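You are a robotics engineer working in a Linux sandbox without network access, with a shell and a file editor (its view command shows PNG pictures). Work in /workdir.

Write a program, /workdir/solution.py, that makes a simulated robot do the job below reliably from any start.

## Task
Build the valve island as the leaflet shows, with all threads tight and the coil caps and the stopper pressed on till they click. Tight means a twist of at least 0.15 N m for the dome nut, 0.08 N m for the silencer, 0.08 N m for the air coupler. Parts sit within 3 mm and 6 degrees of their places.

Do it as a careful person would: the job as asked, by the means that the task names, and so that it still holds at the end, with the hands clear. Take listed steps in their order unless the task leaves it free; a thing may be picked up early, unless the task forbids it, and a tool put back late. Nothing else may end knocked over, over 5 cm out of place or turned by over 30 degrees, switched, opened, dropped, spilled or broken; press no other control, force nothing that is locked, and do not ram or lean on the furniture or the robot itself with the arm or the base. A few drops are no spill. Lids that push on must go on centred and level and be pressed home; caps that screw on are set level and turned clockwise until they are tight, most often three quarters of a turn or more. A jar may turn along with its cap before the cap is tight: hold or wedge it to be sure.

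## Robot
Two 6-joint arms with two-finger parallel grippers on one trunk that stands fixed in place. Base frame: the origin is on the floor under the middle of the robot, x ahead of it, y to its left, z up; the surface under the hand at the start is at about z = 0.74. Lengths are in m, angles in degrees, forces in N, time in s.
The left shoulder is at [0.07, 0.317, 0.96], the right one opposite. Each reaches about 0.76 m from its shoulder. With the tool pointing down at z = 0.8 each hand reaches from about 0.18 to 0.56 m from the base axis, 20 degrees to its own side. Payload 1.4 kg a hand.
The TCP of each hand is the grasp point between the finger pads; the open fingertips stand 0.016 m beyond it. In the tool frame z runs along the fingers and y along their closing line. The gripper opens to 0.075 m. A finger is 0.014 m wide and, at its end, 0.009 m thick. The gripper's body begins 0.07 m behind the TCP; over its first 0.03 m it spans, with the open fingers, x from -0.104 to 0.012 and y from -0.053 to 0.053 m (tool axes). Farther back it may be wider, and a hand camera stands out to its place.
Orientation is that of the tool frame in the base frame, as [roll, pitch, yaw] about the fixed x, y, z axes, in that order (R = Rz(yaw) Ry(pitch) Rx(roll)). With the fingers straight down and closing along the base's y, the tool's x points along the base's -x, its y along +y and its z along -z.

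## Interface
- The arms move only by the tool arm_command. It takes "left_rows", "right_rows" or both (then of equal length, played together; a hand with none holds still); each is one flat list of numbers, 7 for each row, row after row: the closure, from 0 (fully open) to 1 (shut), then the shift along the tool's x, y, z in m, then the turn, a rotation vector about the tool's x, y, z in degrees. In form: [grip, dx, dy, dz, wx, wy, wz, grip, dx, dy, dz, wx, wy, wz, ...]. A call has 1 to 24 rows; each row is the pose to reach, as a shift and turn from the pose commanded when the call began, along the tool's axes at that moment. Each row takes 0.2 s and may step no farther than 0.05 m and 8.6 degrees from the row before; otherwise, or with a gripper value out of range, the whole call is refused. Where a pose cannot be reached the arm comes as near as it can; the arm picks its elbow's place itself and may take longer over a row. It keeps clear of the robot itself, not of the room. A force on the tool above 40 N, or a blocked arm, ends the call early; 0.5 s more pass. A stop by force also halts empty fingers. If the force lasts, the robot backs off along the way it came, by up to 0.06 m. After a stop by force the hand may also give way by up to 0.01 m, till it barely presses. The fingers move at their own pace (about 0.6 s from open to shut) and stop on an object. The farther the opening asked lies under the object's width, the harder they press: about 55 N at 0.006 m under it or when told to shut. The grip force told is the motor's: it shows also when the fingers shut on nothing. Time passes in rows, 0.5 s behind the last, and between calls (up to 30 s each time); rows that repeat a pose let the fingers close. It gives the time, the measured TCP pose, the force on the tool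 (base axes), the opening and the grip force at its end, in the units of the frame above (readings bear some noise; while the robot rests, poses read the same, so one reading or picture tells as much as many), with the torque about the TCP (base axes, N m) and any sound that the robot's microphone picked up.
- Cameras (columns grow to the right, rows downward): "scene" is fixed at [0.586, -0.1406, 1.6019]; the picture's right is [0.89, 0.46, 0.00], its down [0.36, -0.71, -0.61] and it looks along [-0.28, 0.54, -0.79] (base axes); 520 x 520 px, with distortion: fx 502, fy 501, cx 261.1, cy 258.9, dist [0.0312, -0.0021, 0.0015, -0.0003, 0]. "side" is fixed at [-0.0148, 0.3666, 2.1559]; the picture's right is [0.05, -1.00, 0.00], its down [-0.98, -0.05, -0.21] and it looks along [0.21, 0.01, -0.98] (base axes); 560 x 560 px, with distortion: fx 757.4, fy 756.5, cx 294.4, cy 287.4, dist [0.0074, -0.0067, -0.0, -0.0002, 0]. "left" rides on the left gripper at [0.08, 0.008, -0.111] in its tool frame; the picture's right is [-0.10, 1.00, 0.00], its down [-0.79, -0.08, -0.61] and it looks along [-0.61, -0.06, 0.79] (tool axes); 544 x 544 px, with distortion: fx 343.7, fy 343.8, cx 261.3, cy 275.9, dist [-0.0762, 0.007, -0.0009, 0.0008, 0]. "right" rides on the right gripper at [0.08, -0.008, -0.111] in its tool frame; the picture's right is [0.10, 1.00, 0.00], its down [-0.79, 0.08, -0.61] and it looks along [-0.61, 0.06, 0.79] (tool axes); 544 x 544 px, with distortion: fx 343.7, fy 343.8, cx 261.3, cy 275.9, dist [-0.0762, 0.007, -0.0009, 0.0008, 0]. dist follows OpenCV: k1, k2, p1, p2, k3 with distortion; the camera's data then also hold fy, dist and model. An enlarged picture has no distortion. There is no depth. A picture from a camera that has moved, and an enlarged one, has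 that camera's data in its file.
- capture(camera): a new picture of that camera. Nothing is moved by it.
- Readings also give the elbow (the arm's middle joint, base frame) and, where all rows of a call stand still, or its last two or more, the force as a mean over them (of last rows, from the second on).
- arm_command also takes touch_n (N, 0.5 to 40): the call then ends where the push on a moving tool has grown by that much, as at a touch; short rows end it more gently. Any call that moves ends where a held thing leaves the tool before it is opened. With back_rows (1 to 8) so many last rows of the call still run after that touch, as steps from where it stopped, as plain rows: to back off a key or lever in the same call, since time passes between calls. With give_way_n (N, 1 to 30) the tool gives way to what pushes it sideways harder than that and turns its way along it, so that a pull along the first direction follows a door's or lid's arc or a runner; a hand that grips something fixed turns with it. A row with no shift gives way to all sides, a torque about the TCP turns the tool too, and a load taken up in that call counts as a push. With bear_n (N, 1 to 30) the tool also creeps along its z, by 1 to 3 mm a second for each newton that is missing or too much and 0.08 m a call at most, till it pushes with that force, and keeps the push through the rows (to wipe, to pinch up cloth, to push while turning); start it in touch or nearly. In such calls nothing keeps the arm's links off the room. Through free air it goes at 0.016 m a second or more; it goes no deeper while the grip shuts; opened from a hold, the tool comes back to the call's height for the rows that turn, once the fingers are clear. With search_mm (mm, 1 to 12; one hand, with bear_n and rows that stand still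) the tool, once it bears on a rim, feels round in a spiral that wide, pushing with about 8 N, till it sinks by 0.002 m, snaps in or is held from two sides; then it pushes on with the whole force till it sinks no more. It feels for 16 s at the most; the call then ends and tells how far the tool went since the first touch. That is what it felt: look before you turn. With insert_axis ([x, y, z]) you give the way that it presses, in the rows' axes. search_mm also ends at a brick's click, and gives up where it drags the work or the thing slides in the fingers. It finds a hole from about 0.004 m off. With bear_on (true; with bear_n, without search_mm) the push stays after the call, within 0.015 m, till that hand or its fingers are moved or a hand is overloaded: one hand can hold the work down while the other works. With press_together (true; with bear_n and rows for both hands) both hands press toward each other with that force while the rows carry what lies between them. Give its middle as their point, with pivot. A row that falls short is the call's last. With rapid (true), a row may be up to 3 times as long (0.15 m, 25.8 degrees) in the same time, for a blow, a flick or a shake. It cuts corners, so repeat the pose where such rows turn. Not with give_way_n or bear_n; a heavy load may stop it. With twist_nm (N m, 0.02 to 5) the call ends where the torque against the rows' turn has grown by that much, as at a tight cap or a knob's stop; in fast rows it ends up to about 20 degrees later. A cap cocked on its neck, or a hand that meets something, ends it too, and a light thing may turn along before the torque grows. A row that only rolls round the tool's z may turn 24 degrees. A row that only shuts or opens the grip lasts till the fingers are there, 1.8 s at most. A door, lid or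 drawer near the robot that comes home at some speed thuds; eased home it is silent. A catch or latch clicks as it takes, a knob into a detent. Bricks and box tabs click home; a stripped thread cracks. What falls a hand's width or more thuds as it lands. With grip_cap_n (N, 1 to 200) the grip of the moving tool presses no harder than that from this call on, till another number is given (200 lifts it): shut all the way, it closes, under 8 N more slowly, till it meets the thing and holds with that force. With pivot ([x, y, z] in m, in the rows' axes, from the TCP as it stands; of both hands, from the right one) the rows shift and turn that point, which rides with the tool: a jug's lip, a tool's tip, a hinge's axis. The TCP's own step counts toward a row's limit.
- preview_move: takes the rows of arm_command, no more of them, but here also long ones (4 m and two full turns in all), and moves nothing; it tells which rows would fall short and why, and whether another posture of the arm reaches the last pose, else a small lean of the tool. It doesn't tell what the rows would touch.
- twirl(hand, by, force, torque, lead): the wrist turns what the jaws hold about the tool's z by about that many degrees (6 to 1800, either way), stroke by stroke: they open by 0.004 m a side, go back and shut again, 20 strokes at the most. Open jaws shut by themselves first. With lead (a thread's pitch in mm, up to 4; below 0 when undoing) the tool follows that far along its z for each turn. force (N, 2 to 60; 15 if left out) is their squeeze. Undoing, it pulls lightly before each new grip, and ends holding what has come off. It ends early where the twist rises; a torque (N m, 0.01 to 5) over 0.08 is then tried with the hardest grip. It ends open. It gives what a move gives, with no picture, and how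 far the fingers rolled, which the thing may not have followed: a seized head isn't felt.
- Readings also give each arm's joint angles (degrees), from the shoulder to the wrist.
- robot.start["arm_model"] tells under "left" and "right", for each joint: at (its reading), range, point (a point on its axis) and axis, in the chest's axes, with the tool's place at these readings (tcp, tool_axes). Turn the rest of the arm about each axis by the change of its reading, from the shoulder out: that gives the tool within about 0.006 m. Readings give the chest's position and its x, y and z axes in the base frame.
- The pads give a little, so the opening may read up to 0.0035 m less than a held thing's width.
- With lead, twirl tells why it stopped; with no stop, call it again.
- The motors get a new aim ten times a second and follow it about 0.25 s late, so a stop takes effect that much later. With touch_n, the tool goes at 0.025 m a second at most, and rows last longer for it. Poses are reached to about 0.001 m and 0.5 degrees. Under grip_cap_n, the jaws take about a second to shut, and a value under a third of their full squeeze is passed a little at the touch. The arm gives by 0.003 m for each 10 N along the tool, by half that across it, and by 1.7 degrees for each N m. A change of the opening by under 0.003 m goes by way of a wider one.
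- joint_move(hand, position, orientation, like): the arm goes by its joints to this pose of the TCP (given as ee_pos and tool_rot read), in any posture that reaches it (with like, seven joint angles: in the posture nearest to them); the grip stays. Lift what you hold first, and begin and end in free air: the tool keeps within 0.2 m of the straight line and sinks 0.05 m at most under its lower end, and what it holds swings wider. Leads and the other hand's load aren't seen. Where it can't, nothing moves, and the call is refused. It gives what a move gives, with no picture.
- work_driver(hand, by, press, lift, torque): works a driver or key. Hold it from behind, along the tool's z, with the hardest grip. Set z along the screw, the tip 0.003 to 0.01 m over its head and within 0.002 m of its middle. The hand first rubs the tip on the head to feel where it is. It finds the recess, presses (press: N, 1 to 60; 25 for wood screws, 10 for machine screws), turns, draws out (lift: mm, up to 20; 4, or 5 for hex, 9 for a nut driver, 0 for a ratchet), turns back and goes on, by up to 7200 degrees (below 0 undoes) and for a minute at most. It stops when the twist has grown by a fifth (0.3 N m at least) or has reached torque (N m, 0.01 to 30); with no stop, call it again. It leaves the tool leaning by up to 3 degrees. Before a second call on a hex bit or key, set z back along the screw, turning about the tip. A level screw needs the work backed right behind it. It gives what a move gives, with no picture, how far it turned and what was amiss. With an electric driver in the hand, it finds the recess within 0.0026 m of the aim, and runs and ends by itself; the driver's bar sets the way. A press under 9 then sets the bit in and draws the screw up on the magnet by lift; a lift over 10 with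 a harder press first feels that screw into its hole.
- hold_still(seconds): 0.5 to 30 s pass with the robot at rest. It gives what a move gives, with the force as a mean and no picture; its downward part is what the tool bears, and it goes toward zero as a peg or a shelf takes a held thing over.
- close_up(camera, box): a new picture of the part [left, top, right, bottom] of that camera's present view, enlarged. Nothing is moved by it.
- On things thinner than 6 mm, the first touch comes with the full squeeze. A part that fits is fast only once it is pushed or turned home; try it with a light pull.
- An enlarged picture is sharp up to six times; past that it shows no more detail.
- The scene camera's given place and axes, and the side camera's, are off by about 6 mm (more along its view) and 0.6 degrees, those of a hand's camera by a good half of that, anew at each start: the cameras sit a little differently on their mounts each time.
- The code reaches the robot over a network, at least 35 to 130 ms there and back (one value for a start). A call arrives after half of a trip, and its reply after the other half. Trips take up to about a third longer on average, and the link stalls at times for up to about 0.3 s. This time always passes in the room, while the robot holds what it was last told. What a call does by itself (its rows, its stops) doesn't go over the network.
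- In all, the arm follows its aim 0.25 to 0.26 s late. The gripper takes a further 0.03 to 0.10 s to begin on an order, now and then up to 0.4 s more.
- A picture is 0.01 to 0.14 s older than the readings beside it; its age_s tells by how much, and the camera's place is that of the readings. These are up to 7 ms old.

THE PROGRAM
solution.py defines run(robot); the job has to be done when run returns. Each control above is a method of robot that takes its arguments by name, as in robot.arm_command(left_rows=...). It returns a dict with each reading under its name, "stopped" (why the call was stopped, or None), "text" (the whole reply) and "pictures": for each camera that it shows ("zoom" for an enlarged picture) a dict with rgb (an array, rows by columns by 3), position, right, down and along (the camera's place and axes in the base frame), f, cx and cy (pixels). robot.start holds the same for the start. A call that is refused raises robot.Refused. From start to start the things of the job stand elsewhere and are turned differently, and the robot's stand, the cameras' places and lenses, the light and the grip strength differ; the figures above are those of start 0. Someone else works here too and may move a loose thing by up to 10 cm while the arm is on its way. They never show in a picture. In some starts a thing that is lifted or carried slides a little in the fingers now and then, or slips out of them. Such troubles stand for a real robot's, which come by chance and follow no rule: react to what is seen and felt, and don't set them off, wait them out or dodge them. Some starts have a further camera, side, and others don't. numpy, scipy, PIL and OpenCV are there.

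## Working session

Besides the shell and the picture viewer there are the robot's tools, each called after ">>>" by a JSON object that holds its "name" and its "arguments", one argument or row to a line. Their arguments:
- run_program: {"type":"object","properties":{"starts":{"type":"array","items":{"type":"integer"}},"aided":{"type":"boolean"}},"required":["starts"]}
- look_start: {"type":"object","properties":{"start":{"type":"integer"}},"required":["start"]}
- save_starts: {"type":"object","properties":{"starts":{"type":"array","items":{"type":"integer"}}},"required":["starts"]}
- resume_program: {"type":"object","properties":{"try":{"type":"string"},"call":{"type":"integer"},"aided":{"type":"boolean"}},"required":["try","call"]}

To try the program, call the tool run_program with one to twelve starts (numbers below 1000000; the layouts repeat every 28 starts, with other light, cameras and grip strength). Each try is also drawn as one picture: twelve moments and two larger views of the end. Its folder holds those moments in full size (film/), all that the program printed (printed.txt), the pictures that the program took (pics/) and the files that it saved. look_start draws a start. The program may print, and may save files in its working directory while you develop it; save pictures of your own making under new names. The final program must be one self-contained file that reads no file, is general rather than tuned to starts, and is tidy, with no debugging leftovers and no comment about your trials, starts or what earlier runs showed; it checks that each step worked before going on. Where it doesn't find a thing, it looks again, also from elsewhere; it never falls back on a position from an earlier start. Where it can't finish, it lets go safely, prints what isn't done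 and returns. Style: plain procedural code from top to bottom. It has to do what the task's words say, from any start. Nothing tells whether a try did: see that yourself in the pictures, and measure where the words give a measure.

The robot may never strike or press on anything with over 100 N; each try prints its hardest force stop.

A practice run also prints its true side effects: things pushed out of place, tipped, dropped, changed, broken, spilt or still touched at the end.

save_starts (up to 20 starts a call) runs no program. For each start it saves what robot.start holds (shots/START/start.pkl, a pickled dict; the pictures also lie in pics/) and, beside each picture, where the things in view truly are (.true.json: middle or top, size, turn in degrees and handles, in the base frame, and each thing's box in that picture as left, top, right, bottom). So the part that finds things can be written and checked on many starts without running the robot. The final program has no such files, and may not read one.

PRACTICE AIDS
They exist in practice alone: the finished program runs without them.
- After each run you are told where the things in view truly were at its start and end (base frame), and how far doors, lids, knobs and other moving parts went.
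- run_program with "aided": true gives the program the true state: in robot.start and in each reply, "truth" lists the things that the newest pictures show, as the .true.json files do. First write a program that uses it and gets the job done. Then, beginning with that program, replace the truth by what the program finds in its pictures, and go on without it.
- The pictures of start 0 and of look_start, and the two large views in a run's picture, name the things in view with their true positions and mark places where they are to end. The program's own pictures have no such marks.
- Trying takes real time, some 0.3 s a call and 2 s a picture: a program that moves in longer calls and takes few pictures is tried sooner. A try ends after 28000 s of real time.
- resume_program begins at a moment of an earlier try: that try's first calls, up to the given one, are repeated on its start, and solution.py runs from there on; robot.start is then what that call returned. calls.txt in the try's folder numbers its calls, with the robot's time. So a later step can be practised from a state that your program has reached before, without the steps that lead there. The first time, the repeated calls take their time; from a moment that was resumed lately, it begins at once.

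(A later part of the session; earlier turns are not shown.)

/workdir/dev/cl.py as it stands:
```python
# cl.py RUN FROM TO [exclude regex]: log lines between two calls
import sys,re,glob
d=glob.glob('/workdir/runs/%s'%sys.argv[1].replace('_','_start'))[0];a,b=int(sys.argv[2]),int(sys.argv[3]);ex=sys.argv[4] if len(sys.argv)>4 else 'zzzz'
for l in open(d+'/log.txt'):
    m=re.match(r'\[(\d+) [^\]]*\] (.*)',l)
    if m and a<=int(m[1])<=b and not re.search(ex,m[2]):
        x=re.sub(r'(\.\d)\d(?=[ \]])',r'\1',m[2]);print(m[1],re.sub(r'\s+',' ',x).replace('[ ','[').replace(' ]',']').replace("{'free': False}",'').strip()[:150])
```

```bash
cd /workdir; cat src/l_mounting.py; python dev/cl.py 032_81 895 1000 | cut -c1-170
```

```text
# ---------------------------------------------------------------- fitting parts on the manifold

PRESSED = ("cap", "stopper")


def over_seat(cell, seat, height):
    """The tool's pose that holds the part at a height over a pose on the manifold."""
    return moved(manifold_pose(cell) @ seat, UP * height) @ inverse(held_pose(cell))


def seat_error(cell, seat, x=None):
    """How the followed part lies off a pose on the manifold, along and about the manifold's axes."""
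    return unshift(pose(p=-seat[:3, 3]) @ inverse(manifold_pose(cell, x)) @ part_pose(cell, x) @ inverse(pose(seat[:3, :3])))


def look_at_seat(cell, thing, whole=False):
    """Measures the manifold and the held part in one picture, after a wider one if asked."""
    if whole:
        thing.pose = part_pose(cell)
        find_work(cell, shoot(cell, cell.holder))
    view = view_part(cell, cell.holder, thing, max(0.045 - MODELS[thing.kind].radius, 0.012))
    if not measure_manifold(cell, view) and not whole:
        find_work(cell, shoot(cell, cell.holder))
    find_in_hand(cell, view, thing)


def enter(cell, plan, seat):
    """Lowers the held part onto its pins or stud, or into its hole; where it lands beside them, it hops and tries again."""
    hand, thing, entry, dip = plan.hand, plan.thing, seat.entry, max(6 * MM + seat.rest / 3, 0.28 * seat.entry)
    cell.tried.append(over_seat(cell, plan.seat, 0))
    arrive(cell, hand, over_seat(cell, plan.seat, entry), 22 * MM, without=[thing])
    loosen_grip(cell, 0.3 * MM)
    look_at_seat(cell, thing, True)
    sight = (inverse(manifold_pose(cell)) @ (part_pose(cell) - camera_pose(cell, hand)))[:3, 3] * [1, 1, 0]
    goal = moved(plan.seat, seat.lead * sight / norm(sight))
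    for attempt in range(10):
        if pose_costs(cell, hand, over_seat(cell, goal, seat.rest + 2 * MM)[None], cell.arms[hand].width, obstacles(cell, [thing])) == np.inf:
            raise RuntimeError(f"the {thing.kind} has slid too far in the fingers")
        if attempt or norm(seat_error(cell, goal)[:2]) > 6 * MM or norm(seat_error(cell, goal)[3:]) > 4 * DEG:
            arrive(cell, hand, over_seat(cell, goal, entry), 8 * MM, without=[thing])
        else:
            close_in(cell, hand, over_seat(cell, goal, entry), 9 * MM)
        look_at_seat(cell, thing)
        close_in(cell, hand, over_seat(cell, goal, entry), -dip, False)
        loosen_manifold(cell, 0.7 * MM)
        loosen_grip(cell, 0.3 * MM)
        look_at_seat(cell, thing)
        height = seat_error(cell, goal)[2]
        if thing.kind in THREADED and not seat.rest < height < entry and (height < entry or cell.arms[hand].force[2] > 2):
            learn(cell, lambda x: seat_error(cell, goal, x)[2:3] - np.clip(height, seat.rest, entry), np.eye(1) / (0.4 * MM) ** 2)
        error = seat_error(cell, goal)
        sunk = error[2] < max(entry - dip / 2, (entry + seat.rest) / 2) + 1.5 * MM * (thing.kind == "nut")
        if sunk and norm(error[:2]) < (1.7 * MM if thing.kind == "nut" else 2.5 * MM):
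            learn(cell, lambda x: seat_error(cell, plan.seat, x)[:2], np.eye(2) / (0.4 * MM) ** 2)
            thing.seat, thing.fast = moved(plan.seat, UP * seat.rest), False
            return
        glide(cell, hand, [moved(tool_pose(cell, hand), UP * (entry + 10 * MM - error[2]))], last=0.01)
        loosen_manifold(cell, 0.7 * MM)
    raise RuntimeError(f"the {thing.kind} does not go onto its seat")


def clicked(cell):
    """Whether a catch was heard to take, and not to give again."""
    return max(cell.sounds.rfind("snap"), cell.sounds.rfind("click")) > cell.sounds.rfind("pop")


def press_home(cell, hand, goal, forces):
    """Presses down at a pose ever harder till a click is heard, and eases off."""
    for force in forces:
        if not clicked(cell):
            bear_down(cell, hand, goal, force)
    bear_down(cell, hand, tool_pose(cell, hand), 0)


def push_top(cell, thing):
    """Presses on a part that stands on its seat with the shut fingertips; gives the hand that did it."""
    top = MODELS[thing.kind].corners[:, 2].max() / MM
    stroke = plan_stroke(cell, thing, [site((0, 0, top), 0, 0, top)], STROKE_STEP, None)
    hover_seated(cell, stroke.hand, thing, stroke.grip, stroke.site)
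    work_fingers(cell, stroke.hand, 0, 30)
    reach_grip(cell, stroke.hand, moved(thing.pose @ stroke.grip, 4 * MM * UP), stroke.site)
    press_home(cell, stroke.hand, thing.pose @ stroke.grip, (7, 12, 18, 25))
    glide(cell, stroke.hand, [backed_off(thing.pose @ stroke.grip, 25 * MM)], last=0.015)
    work_fingers(cell, stroke.hand, 30 * MM)
    return stroke.hand


def check_seat(cell, hand, thing, seat):
    """Looks, from elsewhere too, whether a part that was let go sits on its seat; one that does not is loose again."""
    loosen_manifold(cell, 1.5 * MM)
    goal, thing.seat = pose(thing.seat[:3, :3], seat.pose[:3, 3]), None
    remodel(cell)
    doubt = np.array([0.7 * MM, 0.7 * MM, 1.5 * MM, 2 * DEG, 2 * DEG, (8 if thing.kind in THREADED else 2) * DEG])
    for attempt in range(3):
        thing.pose = manifold_pose(cell) @ goal
        view = shoot(cell, hand) if hand and not attempt else look_at(cell, middle_of(thing), (0.16, 0.22))
        if view is None:
            continue
        find_work(cell, view)
        for scale in (1, 3):
            set_part(cell, manifold_pose(cell) @ goal, scale * doubt)
            if measure_part(cell, view_part(cell, view.hand, thing, 0.012), thing):
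                centred = learn(cell, lambda x: seat_error(cell, goal, x)[:2], np.eye(2) / (0.6 * MM) ** 2, limit=16) < 16
                error = seat_error(cell, goal)
                if centred and error[2] < (1.5 if thing.kind == "gasket" else 2.2) * MM and norm(error[3:5]) < 5 * DEG:
                    thing.seat = goal
                    return remodel(cell)
                cell.handled = None
                break
    thing.fast = False
    raise RuntimeError(f"the {thing.kind} does not sit right")


# ---------------------------------------------------------------- screwing
#
# A part is run down its thread in long strokes, till the twist rises. Then it is gripped anew,
# by its flats where they can be had, and turned on slowly till the twist is well over the one asked.

STROKE_STEP = 10 * DEG
PITCH = 1 * MM
TIGHT = {"nut": 0.15, "silencer": 0.08, "coupler": 0.08}
TURNING_SITES = {"nut": [site((0, 0, 5.5), 90, 10, 3.5, 55)],
                 "silencer": [site((0, 0, 28), 90, 14, 21, 55), site((0, 0, 11), 90, 17, 9, 55)],
                 "coupler": [site((0, 0, 34), 90, 21.8, 26, 55)]}
FLATS = (10 * MM, 17 * MM)


def stroke_costs(cell, hand, thing, start, width):
    """The cost of each pose of a clockwise turn about a part from a tool pose, with shut and with open fingers."""
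    poses = np.array([spun(start, -k * STROKE_STEP, thing.pose[:3, 3]) for k in range(36)])
    columns = obstacles(cell, [thing])
    return [pose_costs(cell, hand, poses, width + margin, columns) for margin in (4 * MM, 10 * MM)]


def longest_stroke(shut, wide, most):
    """The merit and the angle of the best stroke from the first of some poses."""
    ahead = np.arange(1, int(most / STROKE_STEP + 1.5))
    merits = ahead * STROKE_STEP * max(1, 2 / most) - np.cumsum(np.where(shut[ahead] < 2.5, 0.1 * shut[ahead] ** 2, np.inf)) - 0.4 * wide[ahead]
    return merits.max(), ahead[merits.argmax()] * STROKE_STEP * np.isfinite(merits.max())


def plan_stroke(cell, thing, places, most, last_hand):
    """The best stroke at the first of some sites that allows one: the hand, its pose in the manifold's frame and the angle."""
    for place in places:
        best = Record(merit=-np.inf)
        for hand, tilt in itertools.product(working_hands(cell), np.array([0, 15, 28, -12]) * DEG):
            start = thing.pose @ grasp_at(place, 1, tilt)
            shut, wide = stroke_costs(cell, hand, thing, start, place.width)
            for k in range(0, 36, 6 if place.width in FLATS else 1):
                merit, angle = longest_stroke(np.roll(shut, -k), np.roll(wide, -k), most)
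                merit -= 0.6 * wide[k] + 2 * abs(tilt) + 0.5 * (hand != last_hand)
                if merit > best.merit:
                    grip = inverse(thing.pose) @ spun(start, -k * STROKE_STEP, thing.pose[:3, 3])
                    best = Record(merit=merit, hand=hand, site=place, grip=grip, angle=angle)
        if best.merit > -np.inf:
            return best
    raise RuntimeError(f"no hand has room to turn the {thing.kind}")


def hover_seated(cell, hand, thing, grip, place):
    """Brings the open fingers over a part that is on the manifold; grip is the tool's pose in the part's frame."""
    for attempt in range(3):
        goal = thing.pose @ grip
        arrive(cell, hand, goal, depth_of(thing, goal) + 8 * MM, best_opening(cell, thing, goal, place.width))
        view = shoot(cell, hand, middle_of(thing), 0.055)
        if not measure_manifold(cell, view):
            find_work(cell, shoot(cell, hand))
        set_part(cell, thing.pose, np.array([0.3 * MM, 0.3 * MM, 0.5 * MM, 0.5 * DEG, 0.5 * DEG, 8 * DEG]))
        if place.width in FLATS and measure_part(cell, view, thing):
            thing.seat = spun(thing.seat, seat_error(cell, thing.seat)[5])
        refresh(cell)
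        gap = unshift(inverse(goal) @ thing.pose @ grip)
        if norm(gap[:3]) < 7 * MM and norm(gap[3:]) < 12 * DEG:
            break


def grip_seated(cell, hand, thing, grip, place):
    hover_seated(cell, hand, thing, grip, place)
    reach_grip(cell, hand, thing.pose @ grip, place)
    shut_on(cell, hand, thing, place)
    set_part(cell, thing.pose, np.full(6, 0.5 * MM))
    reframe_part(cell, hand)


def twist_on(cell, hand, angle, twist):
    """Turns the held part on from where the robot's aim stands, so that nothing shifts sideways; tells whether the twist rose that much."""
    tool, axis, n = tool_pose(cell, hand), part_pose(cell)[:3, 3], int(angle / (2.5 * DEG)) + 1
    steps = [unshift(inverse(tool) @ spun(tool, -angle * min(k + 1, n) / n, axis)) for k in range(n + 1)]
    rows = [float(x) for step in steps for x in (1, *step[:3], *step[3:] / DEG)]
    reply = cell.robot.arm_command(**{hand + "_rows": rows}, twist_nm=float(twist))
    take_readings(cell, reply)
    lose_aim(cell, hand)
    return "torque" in (reply["stopped"] or "")


def turn_held(cell, hand, thing, angle, pace, twist, again=0.0):
    """Turns the held part clockwise about its own axis, bearing lightly on it; tells whether the twist rose that much.

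    With again, the twist has to rise a second time within that further angle.
    """
    n, start = int(angle / pace) + 1, tool_pose(cell, hand)
    poses = np.array([spun(start, -angle * k / n, part_pose(cell)[:3, 3]) for k in range(n + 1)])
    lean = np.clip(np.diff(joints_for(cell, hand, poses), axis=0) / PRESLIDING, -1, 1)
    postures = list(joints_for(cell, hand, poses[1:], lean))
    risen = drive(cell, hand, [row(q, push=np.r_[-2 * UP, 0, 0, 0]) for q in postures + postures[-1:]], False, twist_nm=float(twist))
    if risen and again:
        risen = twist_on(cell, hand, again, twist)
    turned = (0.5 - unshift(tool_pose(cell, hand) @ inverse(start))[5]) % (2 * np.pi) - 0.5
    thing.seat = moved(spun(thing.seat, seat_error(cell, thing.seat)[5]), -UP * PITCH * turned / (2 * np.pi))
    return risen


def start_thread(cell, hand, thing):
    """Gives the part its first turn, and feels by a light pull whether its thread has caught."""
    angle = longest_stroke(*stroke_costs(cell, hand, thing, tool_pose(cell, hand), cell.arms[hand].width), 150 * DEG)[1]
    height = tool_pose(cell, hand)[2, 3]
    turn_held(cell, hand, thing, max(angle, 30 * DEG), 7 * DEG, 0.2)
    if cell.arms[hand].force[2] > -2.5:
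        bear_down(cell, hand, moved(tool_pose(cell, hand), 3 * MM * UP), -3)
    if tool_pose(cell, hand)[2, 3] > height + 5 * MM:
        thing.seat = None
        raise RuntimeError(f"the thread of the {thing.kind} has not caught")
    let_go(cell, hand, thing)


def screw_in(cell, hand, thing, seat):
    """Turns a part in its thread, stroke by stroke, till it is tight; gives the hand that did it."""
    snug, tight, pulls, sites = False, False, 0, TURNING_SITES[thing.kind]
    for attempt in range(50):
        loosen_manifold(cell, 2 * MM)
        refresh(cell)
        left = (thing.seat - seat.pose)[2, 3] / PITCH * 2 * np.pi
        stroke = plan_stroke(cell, thing, sites[::-1] if snug else sites, (80 if snug else 240) * DEG, hand)
        hand = stroke.hand
        grip_seated(cell, hand, thing, stroke.grip, stroke.site)
        if snug:
            twist = TIGHT[thing.kind] * np.clip(2.2 - 0.1 * pulls, 1.1, 1.45)
            tight = turn_held(cell, hand, thing, 0.7 * stroke.angle, 2.5 * DEG, twist, 0.3 * stroke.angle)
            tight &= left < 300 * DEG or pulls > 1
            snug, pulls = left - stroke.angle < 300 * DEG, pulls + 1
        else:
            snug = turn_held(cell, hand, thing, stroke.angle, 7 * DEG, 0.15 if left - stroke.angle > 300 * DEG else 0.065)
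            snug |= left - stroke.angle < -300 * DEG
        thing.seat[2, 3] = max(thing.seat[2, 3], seat.pose[2, 3] - PITCH)
        let_go(cell, hand, thing)
        if tight:
            return hand
    raise RuntimeError(f"the {thing.kind} does not come tight")
895 drive right 5 err [0.8 -0.7 -0.6] dq [-0.1 0.3 -0.4 0.2 -0.0 -0.1] F [-0.4 -0.1 -0.6] Mz 0.0 w 32.7 z 82.2
895 stroke right angle 10 tilt 28 w 17 manifold [-7.0 0.0 0.6]
896 drive right 7 err [-0.0 0.7 1.8] dq [0.0 -0.2 -0.0 0.1 0.0 -0.0] F [-0.4 0.2 0.9] Mz 0.0 w 40.8 z 80.5
897 measure 348 work OK q 0.7 sup 644 strain 0.6 moved [0.7 0.7 -0.2] [-0.0 -0.0 -0.0]
897 measure 349 silencer OK q 0.8 sup 197 strain 1.0 moved [0.2 -0.4 0.0] [0.2 0.1 0.1]
898 drive right 7 err [-0.3 -0.3 -0.5] dq [-0.0 0.0 0.1 -0.0 0.1 0.0] F [-0.4 -0.5 1.9] Mz 0.0 w 40.8 z 43.9
899 shut silencer from 40.8 to 15.7 (17.0) site in tool [2.0 -0.3 15.1]
900 drive right 4 {'twist_nm': 0.11599999999999999} err [0.1 0.1 0.4] dq [0.0 -0.0 0.0 -0.1 -0.1 -0.5] F [2.3 0.1 0.7] Mz -0.0 w 15.7 z 45.0
900 turned 7 total 874 twist 0.1 False off [-0.2 0.4 0.6] [0.0 0.0] F [2.3 0.1 0.7] M [0. 0.0 -0.0] w 15.7
902 drive right 5 err [-1.2 -0.8 -1.0] dq [0.0 0.0 0.1 0.1 -0.1 0.1] F [-0.7 -0.9 -0.7] Mz -0.0 w 32.7 z 82.2
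902 stroke right angle 10 tilt 0 w 17 manifold [-7.0 0.6 0.6]
904 drive right 24 err [1.4 1.6 1.9] dq [0.0 0.0 -0.5 0.1 -0. -0.3] F [-0.7 -0.2 1.4] Mz -0.0 w 28.7 z 82.4
905 measure 350 work OK q 0.7 sup 170 strain 5.3 moved [3.6 -1.1 -1.5] [-0.0 -0.2 -0.1]
905 measure 351 silencer OK q 0.8 sup 204 strain 0.8 moved [0.4 -0.2 0.3] [0.0 0.0 0.3]
906 drive right 8 err [-0.1 0.0 0.9] dq [0.0 -0.4 0.6 -0.4 -0.0 0.0] F [-0.2 -0.9 1.2] Mz 0.0 w 28.7 z 44.4
907 shut silencer from 28.7 to 15.6 (17.0) site in tool [0.0 0.2 14.8]
908 drive right 4 {'twist_nm': 0.11599999999999999} err [0.7 -0.3 0.5] dq [0.0 0.1 -0.4 0.3 -0.2 -0.] F [3.5 0.3 2.2] Mz 0.0 w 15.6 z 43.4
908 turned 7 total 881 twist 0.1 False off [-0.0 0.4 0.5] [0.0 -0.2] F [3.5 0.3 2.2] M [0.1 0.0 0.0] w 15.6
910 drive right 5 err [0.8 1.0 2.3] dq [0.0 0.4 -1.3 1.0 0.0 -0.0] F [0.8 0.1 -1.6] Mz -0.0 w 32.8 z 87.4
910 stroke right angle 10 tilt 0 w 17 manifold [-5.2 -0.3 0.4]
911 drive right 8 err [0.0 -0.3 -0.8] dq [-0.0 -0.4 1.0 -0.9 0.0 0.0] F [0.5 0.7 1.4] Mz 0.0 w 40.5 z 79.6
912 measure 352 work OK q 0.8 sup 131 strain 2.2 moved [0.9 -0.0 -0.7] [0.0 -0.1 0.1]
912 measure 353 silencer OK q 0.8 sup 107 strain 0.7 moved [0.4 -0.1 0.2] [0.0 0.1 0.5]
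913 drive right 8 err [-1. -0.2 -2.6] dq [0.0 0.0 0.5 -0.5 -0.0 -0.0] F [-1.6 -0.6 0.6] Mz 0.0 w 40.5 z 40.9
914 drive right 3 err [-1.1 0.0 -0.9] dq [0.0 0.0 0.0 0.0 -0.0 -0.0] F [-1.8 -1.1 -0.5] Mz 0.0 w 40.5 z 42.8
915 shut silencer from 40.5 to 15.7 (17.0) site in tool [-1.3 0.6 13.2]
916 drive right 4 {'twist_nm': 0.11599999999999999} err [1.1 -0.6 0.6] dq [-0.0 -0.0 -0.0 -0.0 -0.1 -0.2] F [2.8 0.7 1.5] Mz 0.0 w 15.7 z 43.6
916 turned 7 total 888 twist 0.1 False off [0.4 1.0 0.8] [0.2 -0.0] F [2.8 0.7 1.5] M [-0.0 -0.0 0.0] w 15.7
918 drive right 5 err [-1.0 -0.5 -0.6] dq [-0. -0.1 0.3 -0.1 -0.0 0.0] F [0.2 -0.1 -0.8] Mz 0.0 w 32.8 z 84.7
918 stroke right angle 10 tilt 0 w 17 manifold [-5.2 -0.6 0.6]
919 drive right 8 err [1.1 0.5 0.1] dq [-0.0 0.1 -0.3 -0.0 0.0 0.0] F [-1. 0.3 0.6] Mz 0.0 w 40.6 z 80.6
920 measure 354 work OK q 0.8 sup 128 strain 1.6 moved [1. 0.0 -0.6] [0.0 -0.1 -0.1]
920 measure 355 silencer OK q 0.8 sup 207 strain 1.0 moved [0.6 -0.0 0.3] [0.0 0.1 0.1]
921 drive right 8 err [-0.2 0.2 0.2] dq [0.0 -0.0 -0.0 0.0 -0.0 0.2] F [-1.3 -0.9 0.8] Mz 0.0 w 40.6 z 43.7
922 shut silencer from 40.6 to 15.7 (17.0) site in tool [-0.0 0.1 14.1]
923 drive right 4 {'twist_nm': 0.11599999999999999} err [0.6 -0.8 -0.3] dq [-0.0 0.2 -0.3 0.3 -0.1 -0.0] F [1.5 0.2 0.2] Mz -0.0 w 15.7 z 43.4
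923 turned 7 total 895 twist 0.1 False off [0.4 0.3 -0.2] [-0.0 -0.2] F [1.5 0.2 0.2] M [0.0 0.0 -0.0] w 15.7
925 drive right 5 err [-0.2 -0.8 -0.4] dq [-0.0 0.1 -0.1 0.2 -0.0 -0.0] F [-0.5 -0.2 -1.3] Mz -0.0 w 32.8 z 83.8
925 stroke right angle 10 tilt 0 w 17 manifold [-5.3 -0.9 0.5]
926 drive right 8 err [0.0 0.5 0.4] dq [0.0 0.0 -0.2 0.1 0.0 -0.1] F [-0.4 0. 0.8] Mz 0.0 w 40.5 z 81.0
927 measure 356 work OK q 0.8 sup 120 strain 2.8 moved [1.0 -0.4 -1.3] [-0.0 -0.1 -0.0]
927 measure 357 silencer OK q 0.8 sup 209 strain 1.1 moved [0.6 0.0 0.3] [0.0 0.1 -0.0]
928 drive right 8 err [0.9 -0.5 0.7] dq [-0.0 0.0 -0.3 0.2 -0.0 0.1] F [-1.4 -0.7 0.5] Mz 0.0 w 40.5 z 44.1
929 shut silencer from 40.5 to 15.6 (17.0) site in tool [1.1 -0.4 14.5]
930 drive right 4 {'twist_nm': 0.11599999999999999} err [-0.2 0.8 0.1] dq [0.1 0.2 -0.4 0.4 -0.0 -0.0] F [2.8 1. 2.] Mz 0.0 w 15.6 z 43.5
930 turned 7 total 902 twist 0.1 False off [-1.5 -0.5 0.1] [-0.1 -0.1] F [2.8 1. 2.] M [0.0 -0.0 0.0] w 15.6
932 drive right 5 err [0.7 1.2 1.8] dq [0.0 0.1 -0.7 0.5 0.0 -0.0] F [0. -0.2 0.5] Mz 0.0 w 32.5 z 86.5
932 stroke right angle 10 tilt 0 w 17 manifold [-5.4 -1.3 0.5]
933 drive right 7 err [-0.6 -0.1 -1.1] dq [0.0 -0.2 0.6 -0.5 0.0 -0.1] F [0.1 -0.1 0.7] Mz -0.0 w 40.6 z 79.3
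934 measure 358 work OK q 0.8 sup 115 strain 2.2 moved [0.8 -0.4 -1.1] [-0.0 -0.1 0.1]
934 measure 359 silencer OK q 0.8 sup 210 strain 1.1 moved [0.5 0.0 0.3] [0. 0.1 -0.2]
935 drive right 8 err [1. -0.6 0.4] dq [-0.1 -0.1 0.2 -0.3 -0.0 0.1] F [-0.4 -0.4 1.3] Mz 0.0 w 40.6 z 43.7
936 shut silencer from 40.6 to 15.5 (17.0) site in tool [1.1 -0.6 14.2]
937 drive right 4 {'twist_nm': 0.11200000000000002} err [-0.3 0.8 -0.3] dq [0.1 0.1 -0.2 0.1 -0.0 0.1] F [2.9 1.7 2.3] Mz 0.0 w 15.5 z 42.7
937 turned 7 total 909 twist 0.1 False off [-0.6 -0.2 -0.2] [-0.0 -0.0] F [2.9 1.7 2.3] M [-0.0 0.0 0.0] w 15.5
939 drive right 5 err [-0.3 -0.3 -0.7] dq [-0.0 0.3 -0.4 0.4 0.0 0.1] F [0. 0.5 -1.5] Mz -0.0 w 32.5 z 83.4
939 stroke right angle 10 tilt 28 w 17 manifold [-5.7 -1.6 0.7]
940 drive right 18 err [-1.4 0.2 -0.8] dq [0.0 -0.1 0.4 -0.3 0.2 0.0] F [-0.5 -0.4 0.7] Mz 0.0 w 22.7 z 77.5
941 measure 360 work OK q 0.7 sup 187 strain 3.4 moved [2.5 2.0 0.0] [-0.0 -0.0 -0.2]
941 measure 361 silencer OK q 0.8 sup 199 strain 0.6 moved [0.4 0.3 0.2] [0.0 0.0 0.6]
942 drive right 7 err [-0.2 1.4 7.5] dq [0.1 -0.8 -0.4 1.1 -0.0 0.1] F [-2.1 -0.9 6.3] Mz 0.1 w 22.6 z 51.9
942 MISHAP RuntimeError('the fingers are held up on their way down') in ['screw_in', 'grip_seated', 'reach_grip']
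942 RECOVER
943 drive right 4 err [1.1 -0.8 1.1] dq [-0.1 -0.0 -0.1 0.1 -0.0 -0.2] F [-0.7 -1. -0.8] Mz 0.0 w 22.7 z 88.1
944 drive right 24 err [-3.0 -1.4 0.5] dq [-0.4 0.1 -0.2 -0.2 -0.3 0.4] F [0. -1.5 0.6] Mz 0.0 w 22.7 z 268.9
952 STOCK 5 None gone [] new [] missing {}
952 WORK silencer [118. -22.]
952 stroke right angle 100 tilt 28 w 14 manifold [-4.3 -0.1 0.6]
954 drive right 30 err [-1.6 0.6 -0.6] dq [0.0 0.0 0.0 0.1 0.2 -0.1] F [-0.1 -0.6 1.5] Mz 0.0 w 37.6 z 77.9
955 measure 362 work OK q 0.7 sup 601 strain 2.0 moved [-1.6 0.0 -1.2] [-0.1 -0.0 -0.0]
956 drive right 6 err [0.9 -0.0 0.7] dq [0.0 -0.1 0.0 -0.1 -0.2 -0.1] F [0.3 -1.2 0.2] Mz 0.0 w 37.6 z 57.1
957 shut silencer from 37.6 to 13.3 (14.0) site in tool [0.6 0.8 11.6]
958 drive right 16 {'twist_nm': 0.065} err [0.3 -2.0 -0.0] dq [-0.0 0.0 -0.1 0.5 -0.8 -1.6] F [-1.7 -2.9 3.8] Mz -0.0 w 13.3 z 56.1 T
958 turned 102 total 1011 twist 0.0 False off [2.6 0.4 0.1] [0.2 -0.3] F [-1.7 -2.9 3.8] M [0.2 -0.0 -0.0] w 13.3
960 drive right 4 err [0.7 -0.4 -0.1] dq [-0.1 0.1 -0.1 0.0 0.0 0.0] F [-0.9 -0.2 -0.9] Mz 0.0 w 21.0 z 82.4
960 stroke right angle 100 tilt 28 w 14 manifold [-6.4 0.8 0.5]
961 drive right 22 err [-0.7 0.4 -0.0] dq [0.1 -0.0 0.1 -0.0 -0.1 0.0] F [-0.9 0. 0.3] Mz 0.0 w 38.2 z 78.2
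962 measure 363 work OK q 0.7 sup 449 strain 2.8 moved [1.5 0.0 0.4] [0.0 0.1 -0.0]
963 drive right 6 err [-0.1 0.4 0.6] dq [0.0 -0.0 -0.0 0.0 -0.0 -0.2] F [0.2 -0.5 1.3] Mz -0.0 w 38.2 z 56.8
964 shut silencer from 38.2 to 12.1 (14.0) site in tool [1.0 -0.1 11.4]
965 STOP arm_command stopped in row 12 (right hand): the torque grew by the amount asked; the commanded pose is now the measured one
965 drive right 16 {'twist_nm': 0.065} err [-0.7 -5.1 -0.6] dq [-2.8 -4.1 8.6 -13.0 14.1 34.9] F [0.3 -0.7 0.7] Mz -0.1 w 12.6 z 56.8
965 turned 66 total 1077 twist 0.0 True off [1.7 0.3 0.3] [0.1 -0.5] F [0.3 -0.7 0.7] M [0.1 0.0 -0.1] w 12.6
967 drive right 4 err [0.1 0.1 -5.0] dq [-0.1 0.7 0.0 -0.6 0.9 2.1] F [-0.2 -0.5 -0.8] Mz 0.0 w 20.8 z 77.5
967 stroke right angle 10 tilt 0 w 17 manifold [-4.4 0.6 0.5]
968 drive right 18 err [-1.2 -1.2 -1.5] dq [-0.2 0.3 -0.2 0.4 0.3 0.4] F [-1.2 -0.4 0.6] Mz 0.0 w 40.6 z 78.5
969 measure 364 work OK q 0.8 sup 117 strain 3.2 moved [0.5 -1.9 -1.2] [-0.0 -0.2 0.0]
969 measure 365 silencer OK q 0.8 sup 210 strain 0.9 moved [-0.5 -0.0 0.2] [-0.0 -0.1 0.2]
970 drive right 7 err [1.6 0.8 2.0] dq [-0.1 0.0 -0.4 0.1 0.4 0.2] F [0.5 -0.1 0.3] Mz 0.0 w 40.6 z 45.0
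971 shut silencer from 40.6 to 15.5 (17.0) site in tool [0.0 -1.8 15.9]
972 STOP arm_command stopped in row 3 (right hand): the torque grew by the amount asked; the commanded pose is now the measured one
972 drive right 4 {'twist_nm': 0.11599999999999999} err [-0.0 -0.3 -0.4] dq [-0.0 0.7 -1.3 0.6 0.0 3.5] F [-1.1 -0.7 0.1] Mz -0.1 w 15.5 z 44.4
973 turned 4 total 1081 twist 0.1 False off [0.5 -0.2 -0.1] [-0.1 -0.0] F [0.5 0.2 0.3] M [0.0 0.0 0.0] w 15.5
975 drive right 5 err [-1.2 -1.5 -3.0] dq [-0.1 0.1 0.5 -0.2 -0. -0.4] F [-0.7 -0.1 -1.] Mz 0.0 w 32.7 z 80.8
975 stroke right angle 10 tilt 15 w 17 manifold [-5.0 -1.0 0.5]
976 drive right 15 err [1.2 0.4 0.4] dq [0.0 -0.2 0.4 -0.5 -0.4 -0.8] F [-1.3 -1.2 0.2] Mz 0.0 w 25.8 z 79.8
977 measure 366 work OK q 0.7 sup 236 strain 2.0 moved [1.5 0.9 -0.3] [-0.1 -0.0 -0.0]
977 measure 367 silencer OK q 0.8 sup 203 strain 0.5 moved [-0.3 -0.3 0.1] [-0.0 0. 1.4]
978 drive right 7 err [0.7 -0.0 6.9] dq [-0.2 -0.5 -0.7 1.2 0.4 -0.1] F [-0.1 -1.5 7.4] Mz 0.0 w 25.7 z 50.9
978 MISHAP RuntimeError('the fingers are held up on their way down') in ['screw_in', 'grip_seated', 'reach_grip']
978 RECOVER
979 drive right 4 err [0.3 -0.2 2.7] dq [-0.0 -0.2 -0.2 0.3 0.0 0.0] F [-0.9 -0.2 0.6] Mz 0.0 w 25.7 z 88.6
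980 drive right 24 err [-0.2 0.9 0.3] dq [-0.2 -0.2 0.1 0.1 0.2 -0.] F [0.2 -0.9 0.9] Mz -0.0 w 25.7 z 268.7
988 STOCK 6 None gone [] new [] missing {}
988 WORK silencer [118. -22.]
988 stroke right angle 100 tilt 28 w 14 manifold [-4.2 -0.0 0.5]
990 drive right 30 err [-0.4 -0.5 -0.7] dq [-0.0 -0.1 0.3 -0.3 0.0 -0.2] F [-0.9 0.3 0.8] Mz 0.0 w 37.5 z 77.4
991 measure 368 work OK q 0.7 sup 405 strain 1.9 moved [0.0 0.8 0.2] [-0.0 0.1 -0.0]
992 drive right 6 err [0.0 1.3 0.6] dq [0.1 -0.1 0.1 -0.2 -0.0 -0.2] F [0. -0.1 0.8] Mz 0.0 w 37.5 z 56.6
993 shut silencer from 37.5 to 12.3 (14.0) site in tool [1.8 -0.0 11.0]
994 STOP arm_command stopped in row 2 (right hand): the torque grew by the amount asked; the commanded pose is now the measured one
994 drive right 16 {'twist_nm': 0.065} err [1.1 -7.2 -0.4] dq [-8.4 1.2 -2.5 4.0 44.0 99.1] F [0.3 0. -2.] Mz -0.1 w 12.3 z 55.7
994 turned 2 total 1083 twist 0.0 True off [0.2 -0.0 -0.0] [-0.0 -0.1] F [0.3 0. -2.] M [0.0 0.2 -0.1] w 12.3
996 drive right 4 err [0.0 -1.9 -3.4] dq [-0.1 0.8 -0.7 1.0 0.1 1.8] F [0.5 -0.5 -0.9] Mz 0.0 w 29.3 z 78.7
996 stroke right angle 10 tilt 15 w 17 manifold [-3.6 0.8 0.4]
997 drive right 18 err [-0.8 2.1 1.0] dq [0.2 -0.1 0.0 -0.0 0.1 0.1] F [1. 0.2 1.4] Mz 0.0 w 26.2 z 80.5
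998 measure 369 work OK q 0.7 sup 206 strain 1.6 moved [0.0 -1.1 -0.4] [-0.1 -0.0 -0.1]
998 measure 370 silencer OK q 0.8 sup 208 strain 0.5 moved [-0.3 -0.3 0.2] [-0.1 0.0 0.4]
999 drive right 8 err [0.0 0.3 9.1] dq [-0.3 -1.0 -0.3 1.1 1.0 0.2] F [-1.4 -2.1 7.1] Mz 0.0 w 26.1 z 53.1
999 MISHAP RuntimeError('the fingers are held up on their way down') in ['screw_in', 'grip_seated', 'reach_grip']
999 RECOVER
1000 drive right 4 err [0.7 0.2 2.4] dq [-0.0 -0.1 -0.2 0.2 0.1 0.0] F [0.4 -0.2 -1.5] Mz 0.0 w 26.4 z 90.5
```

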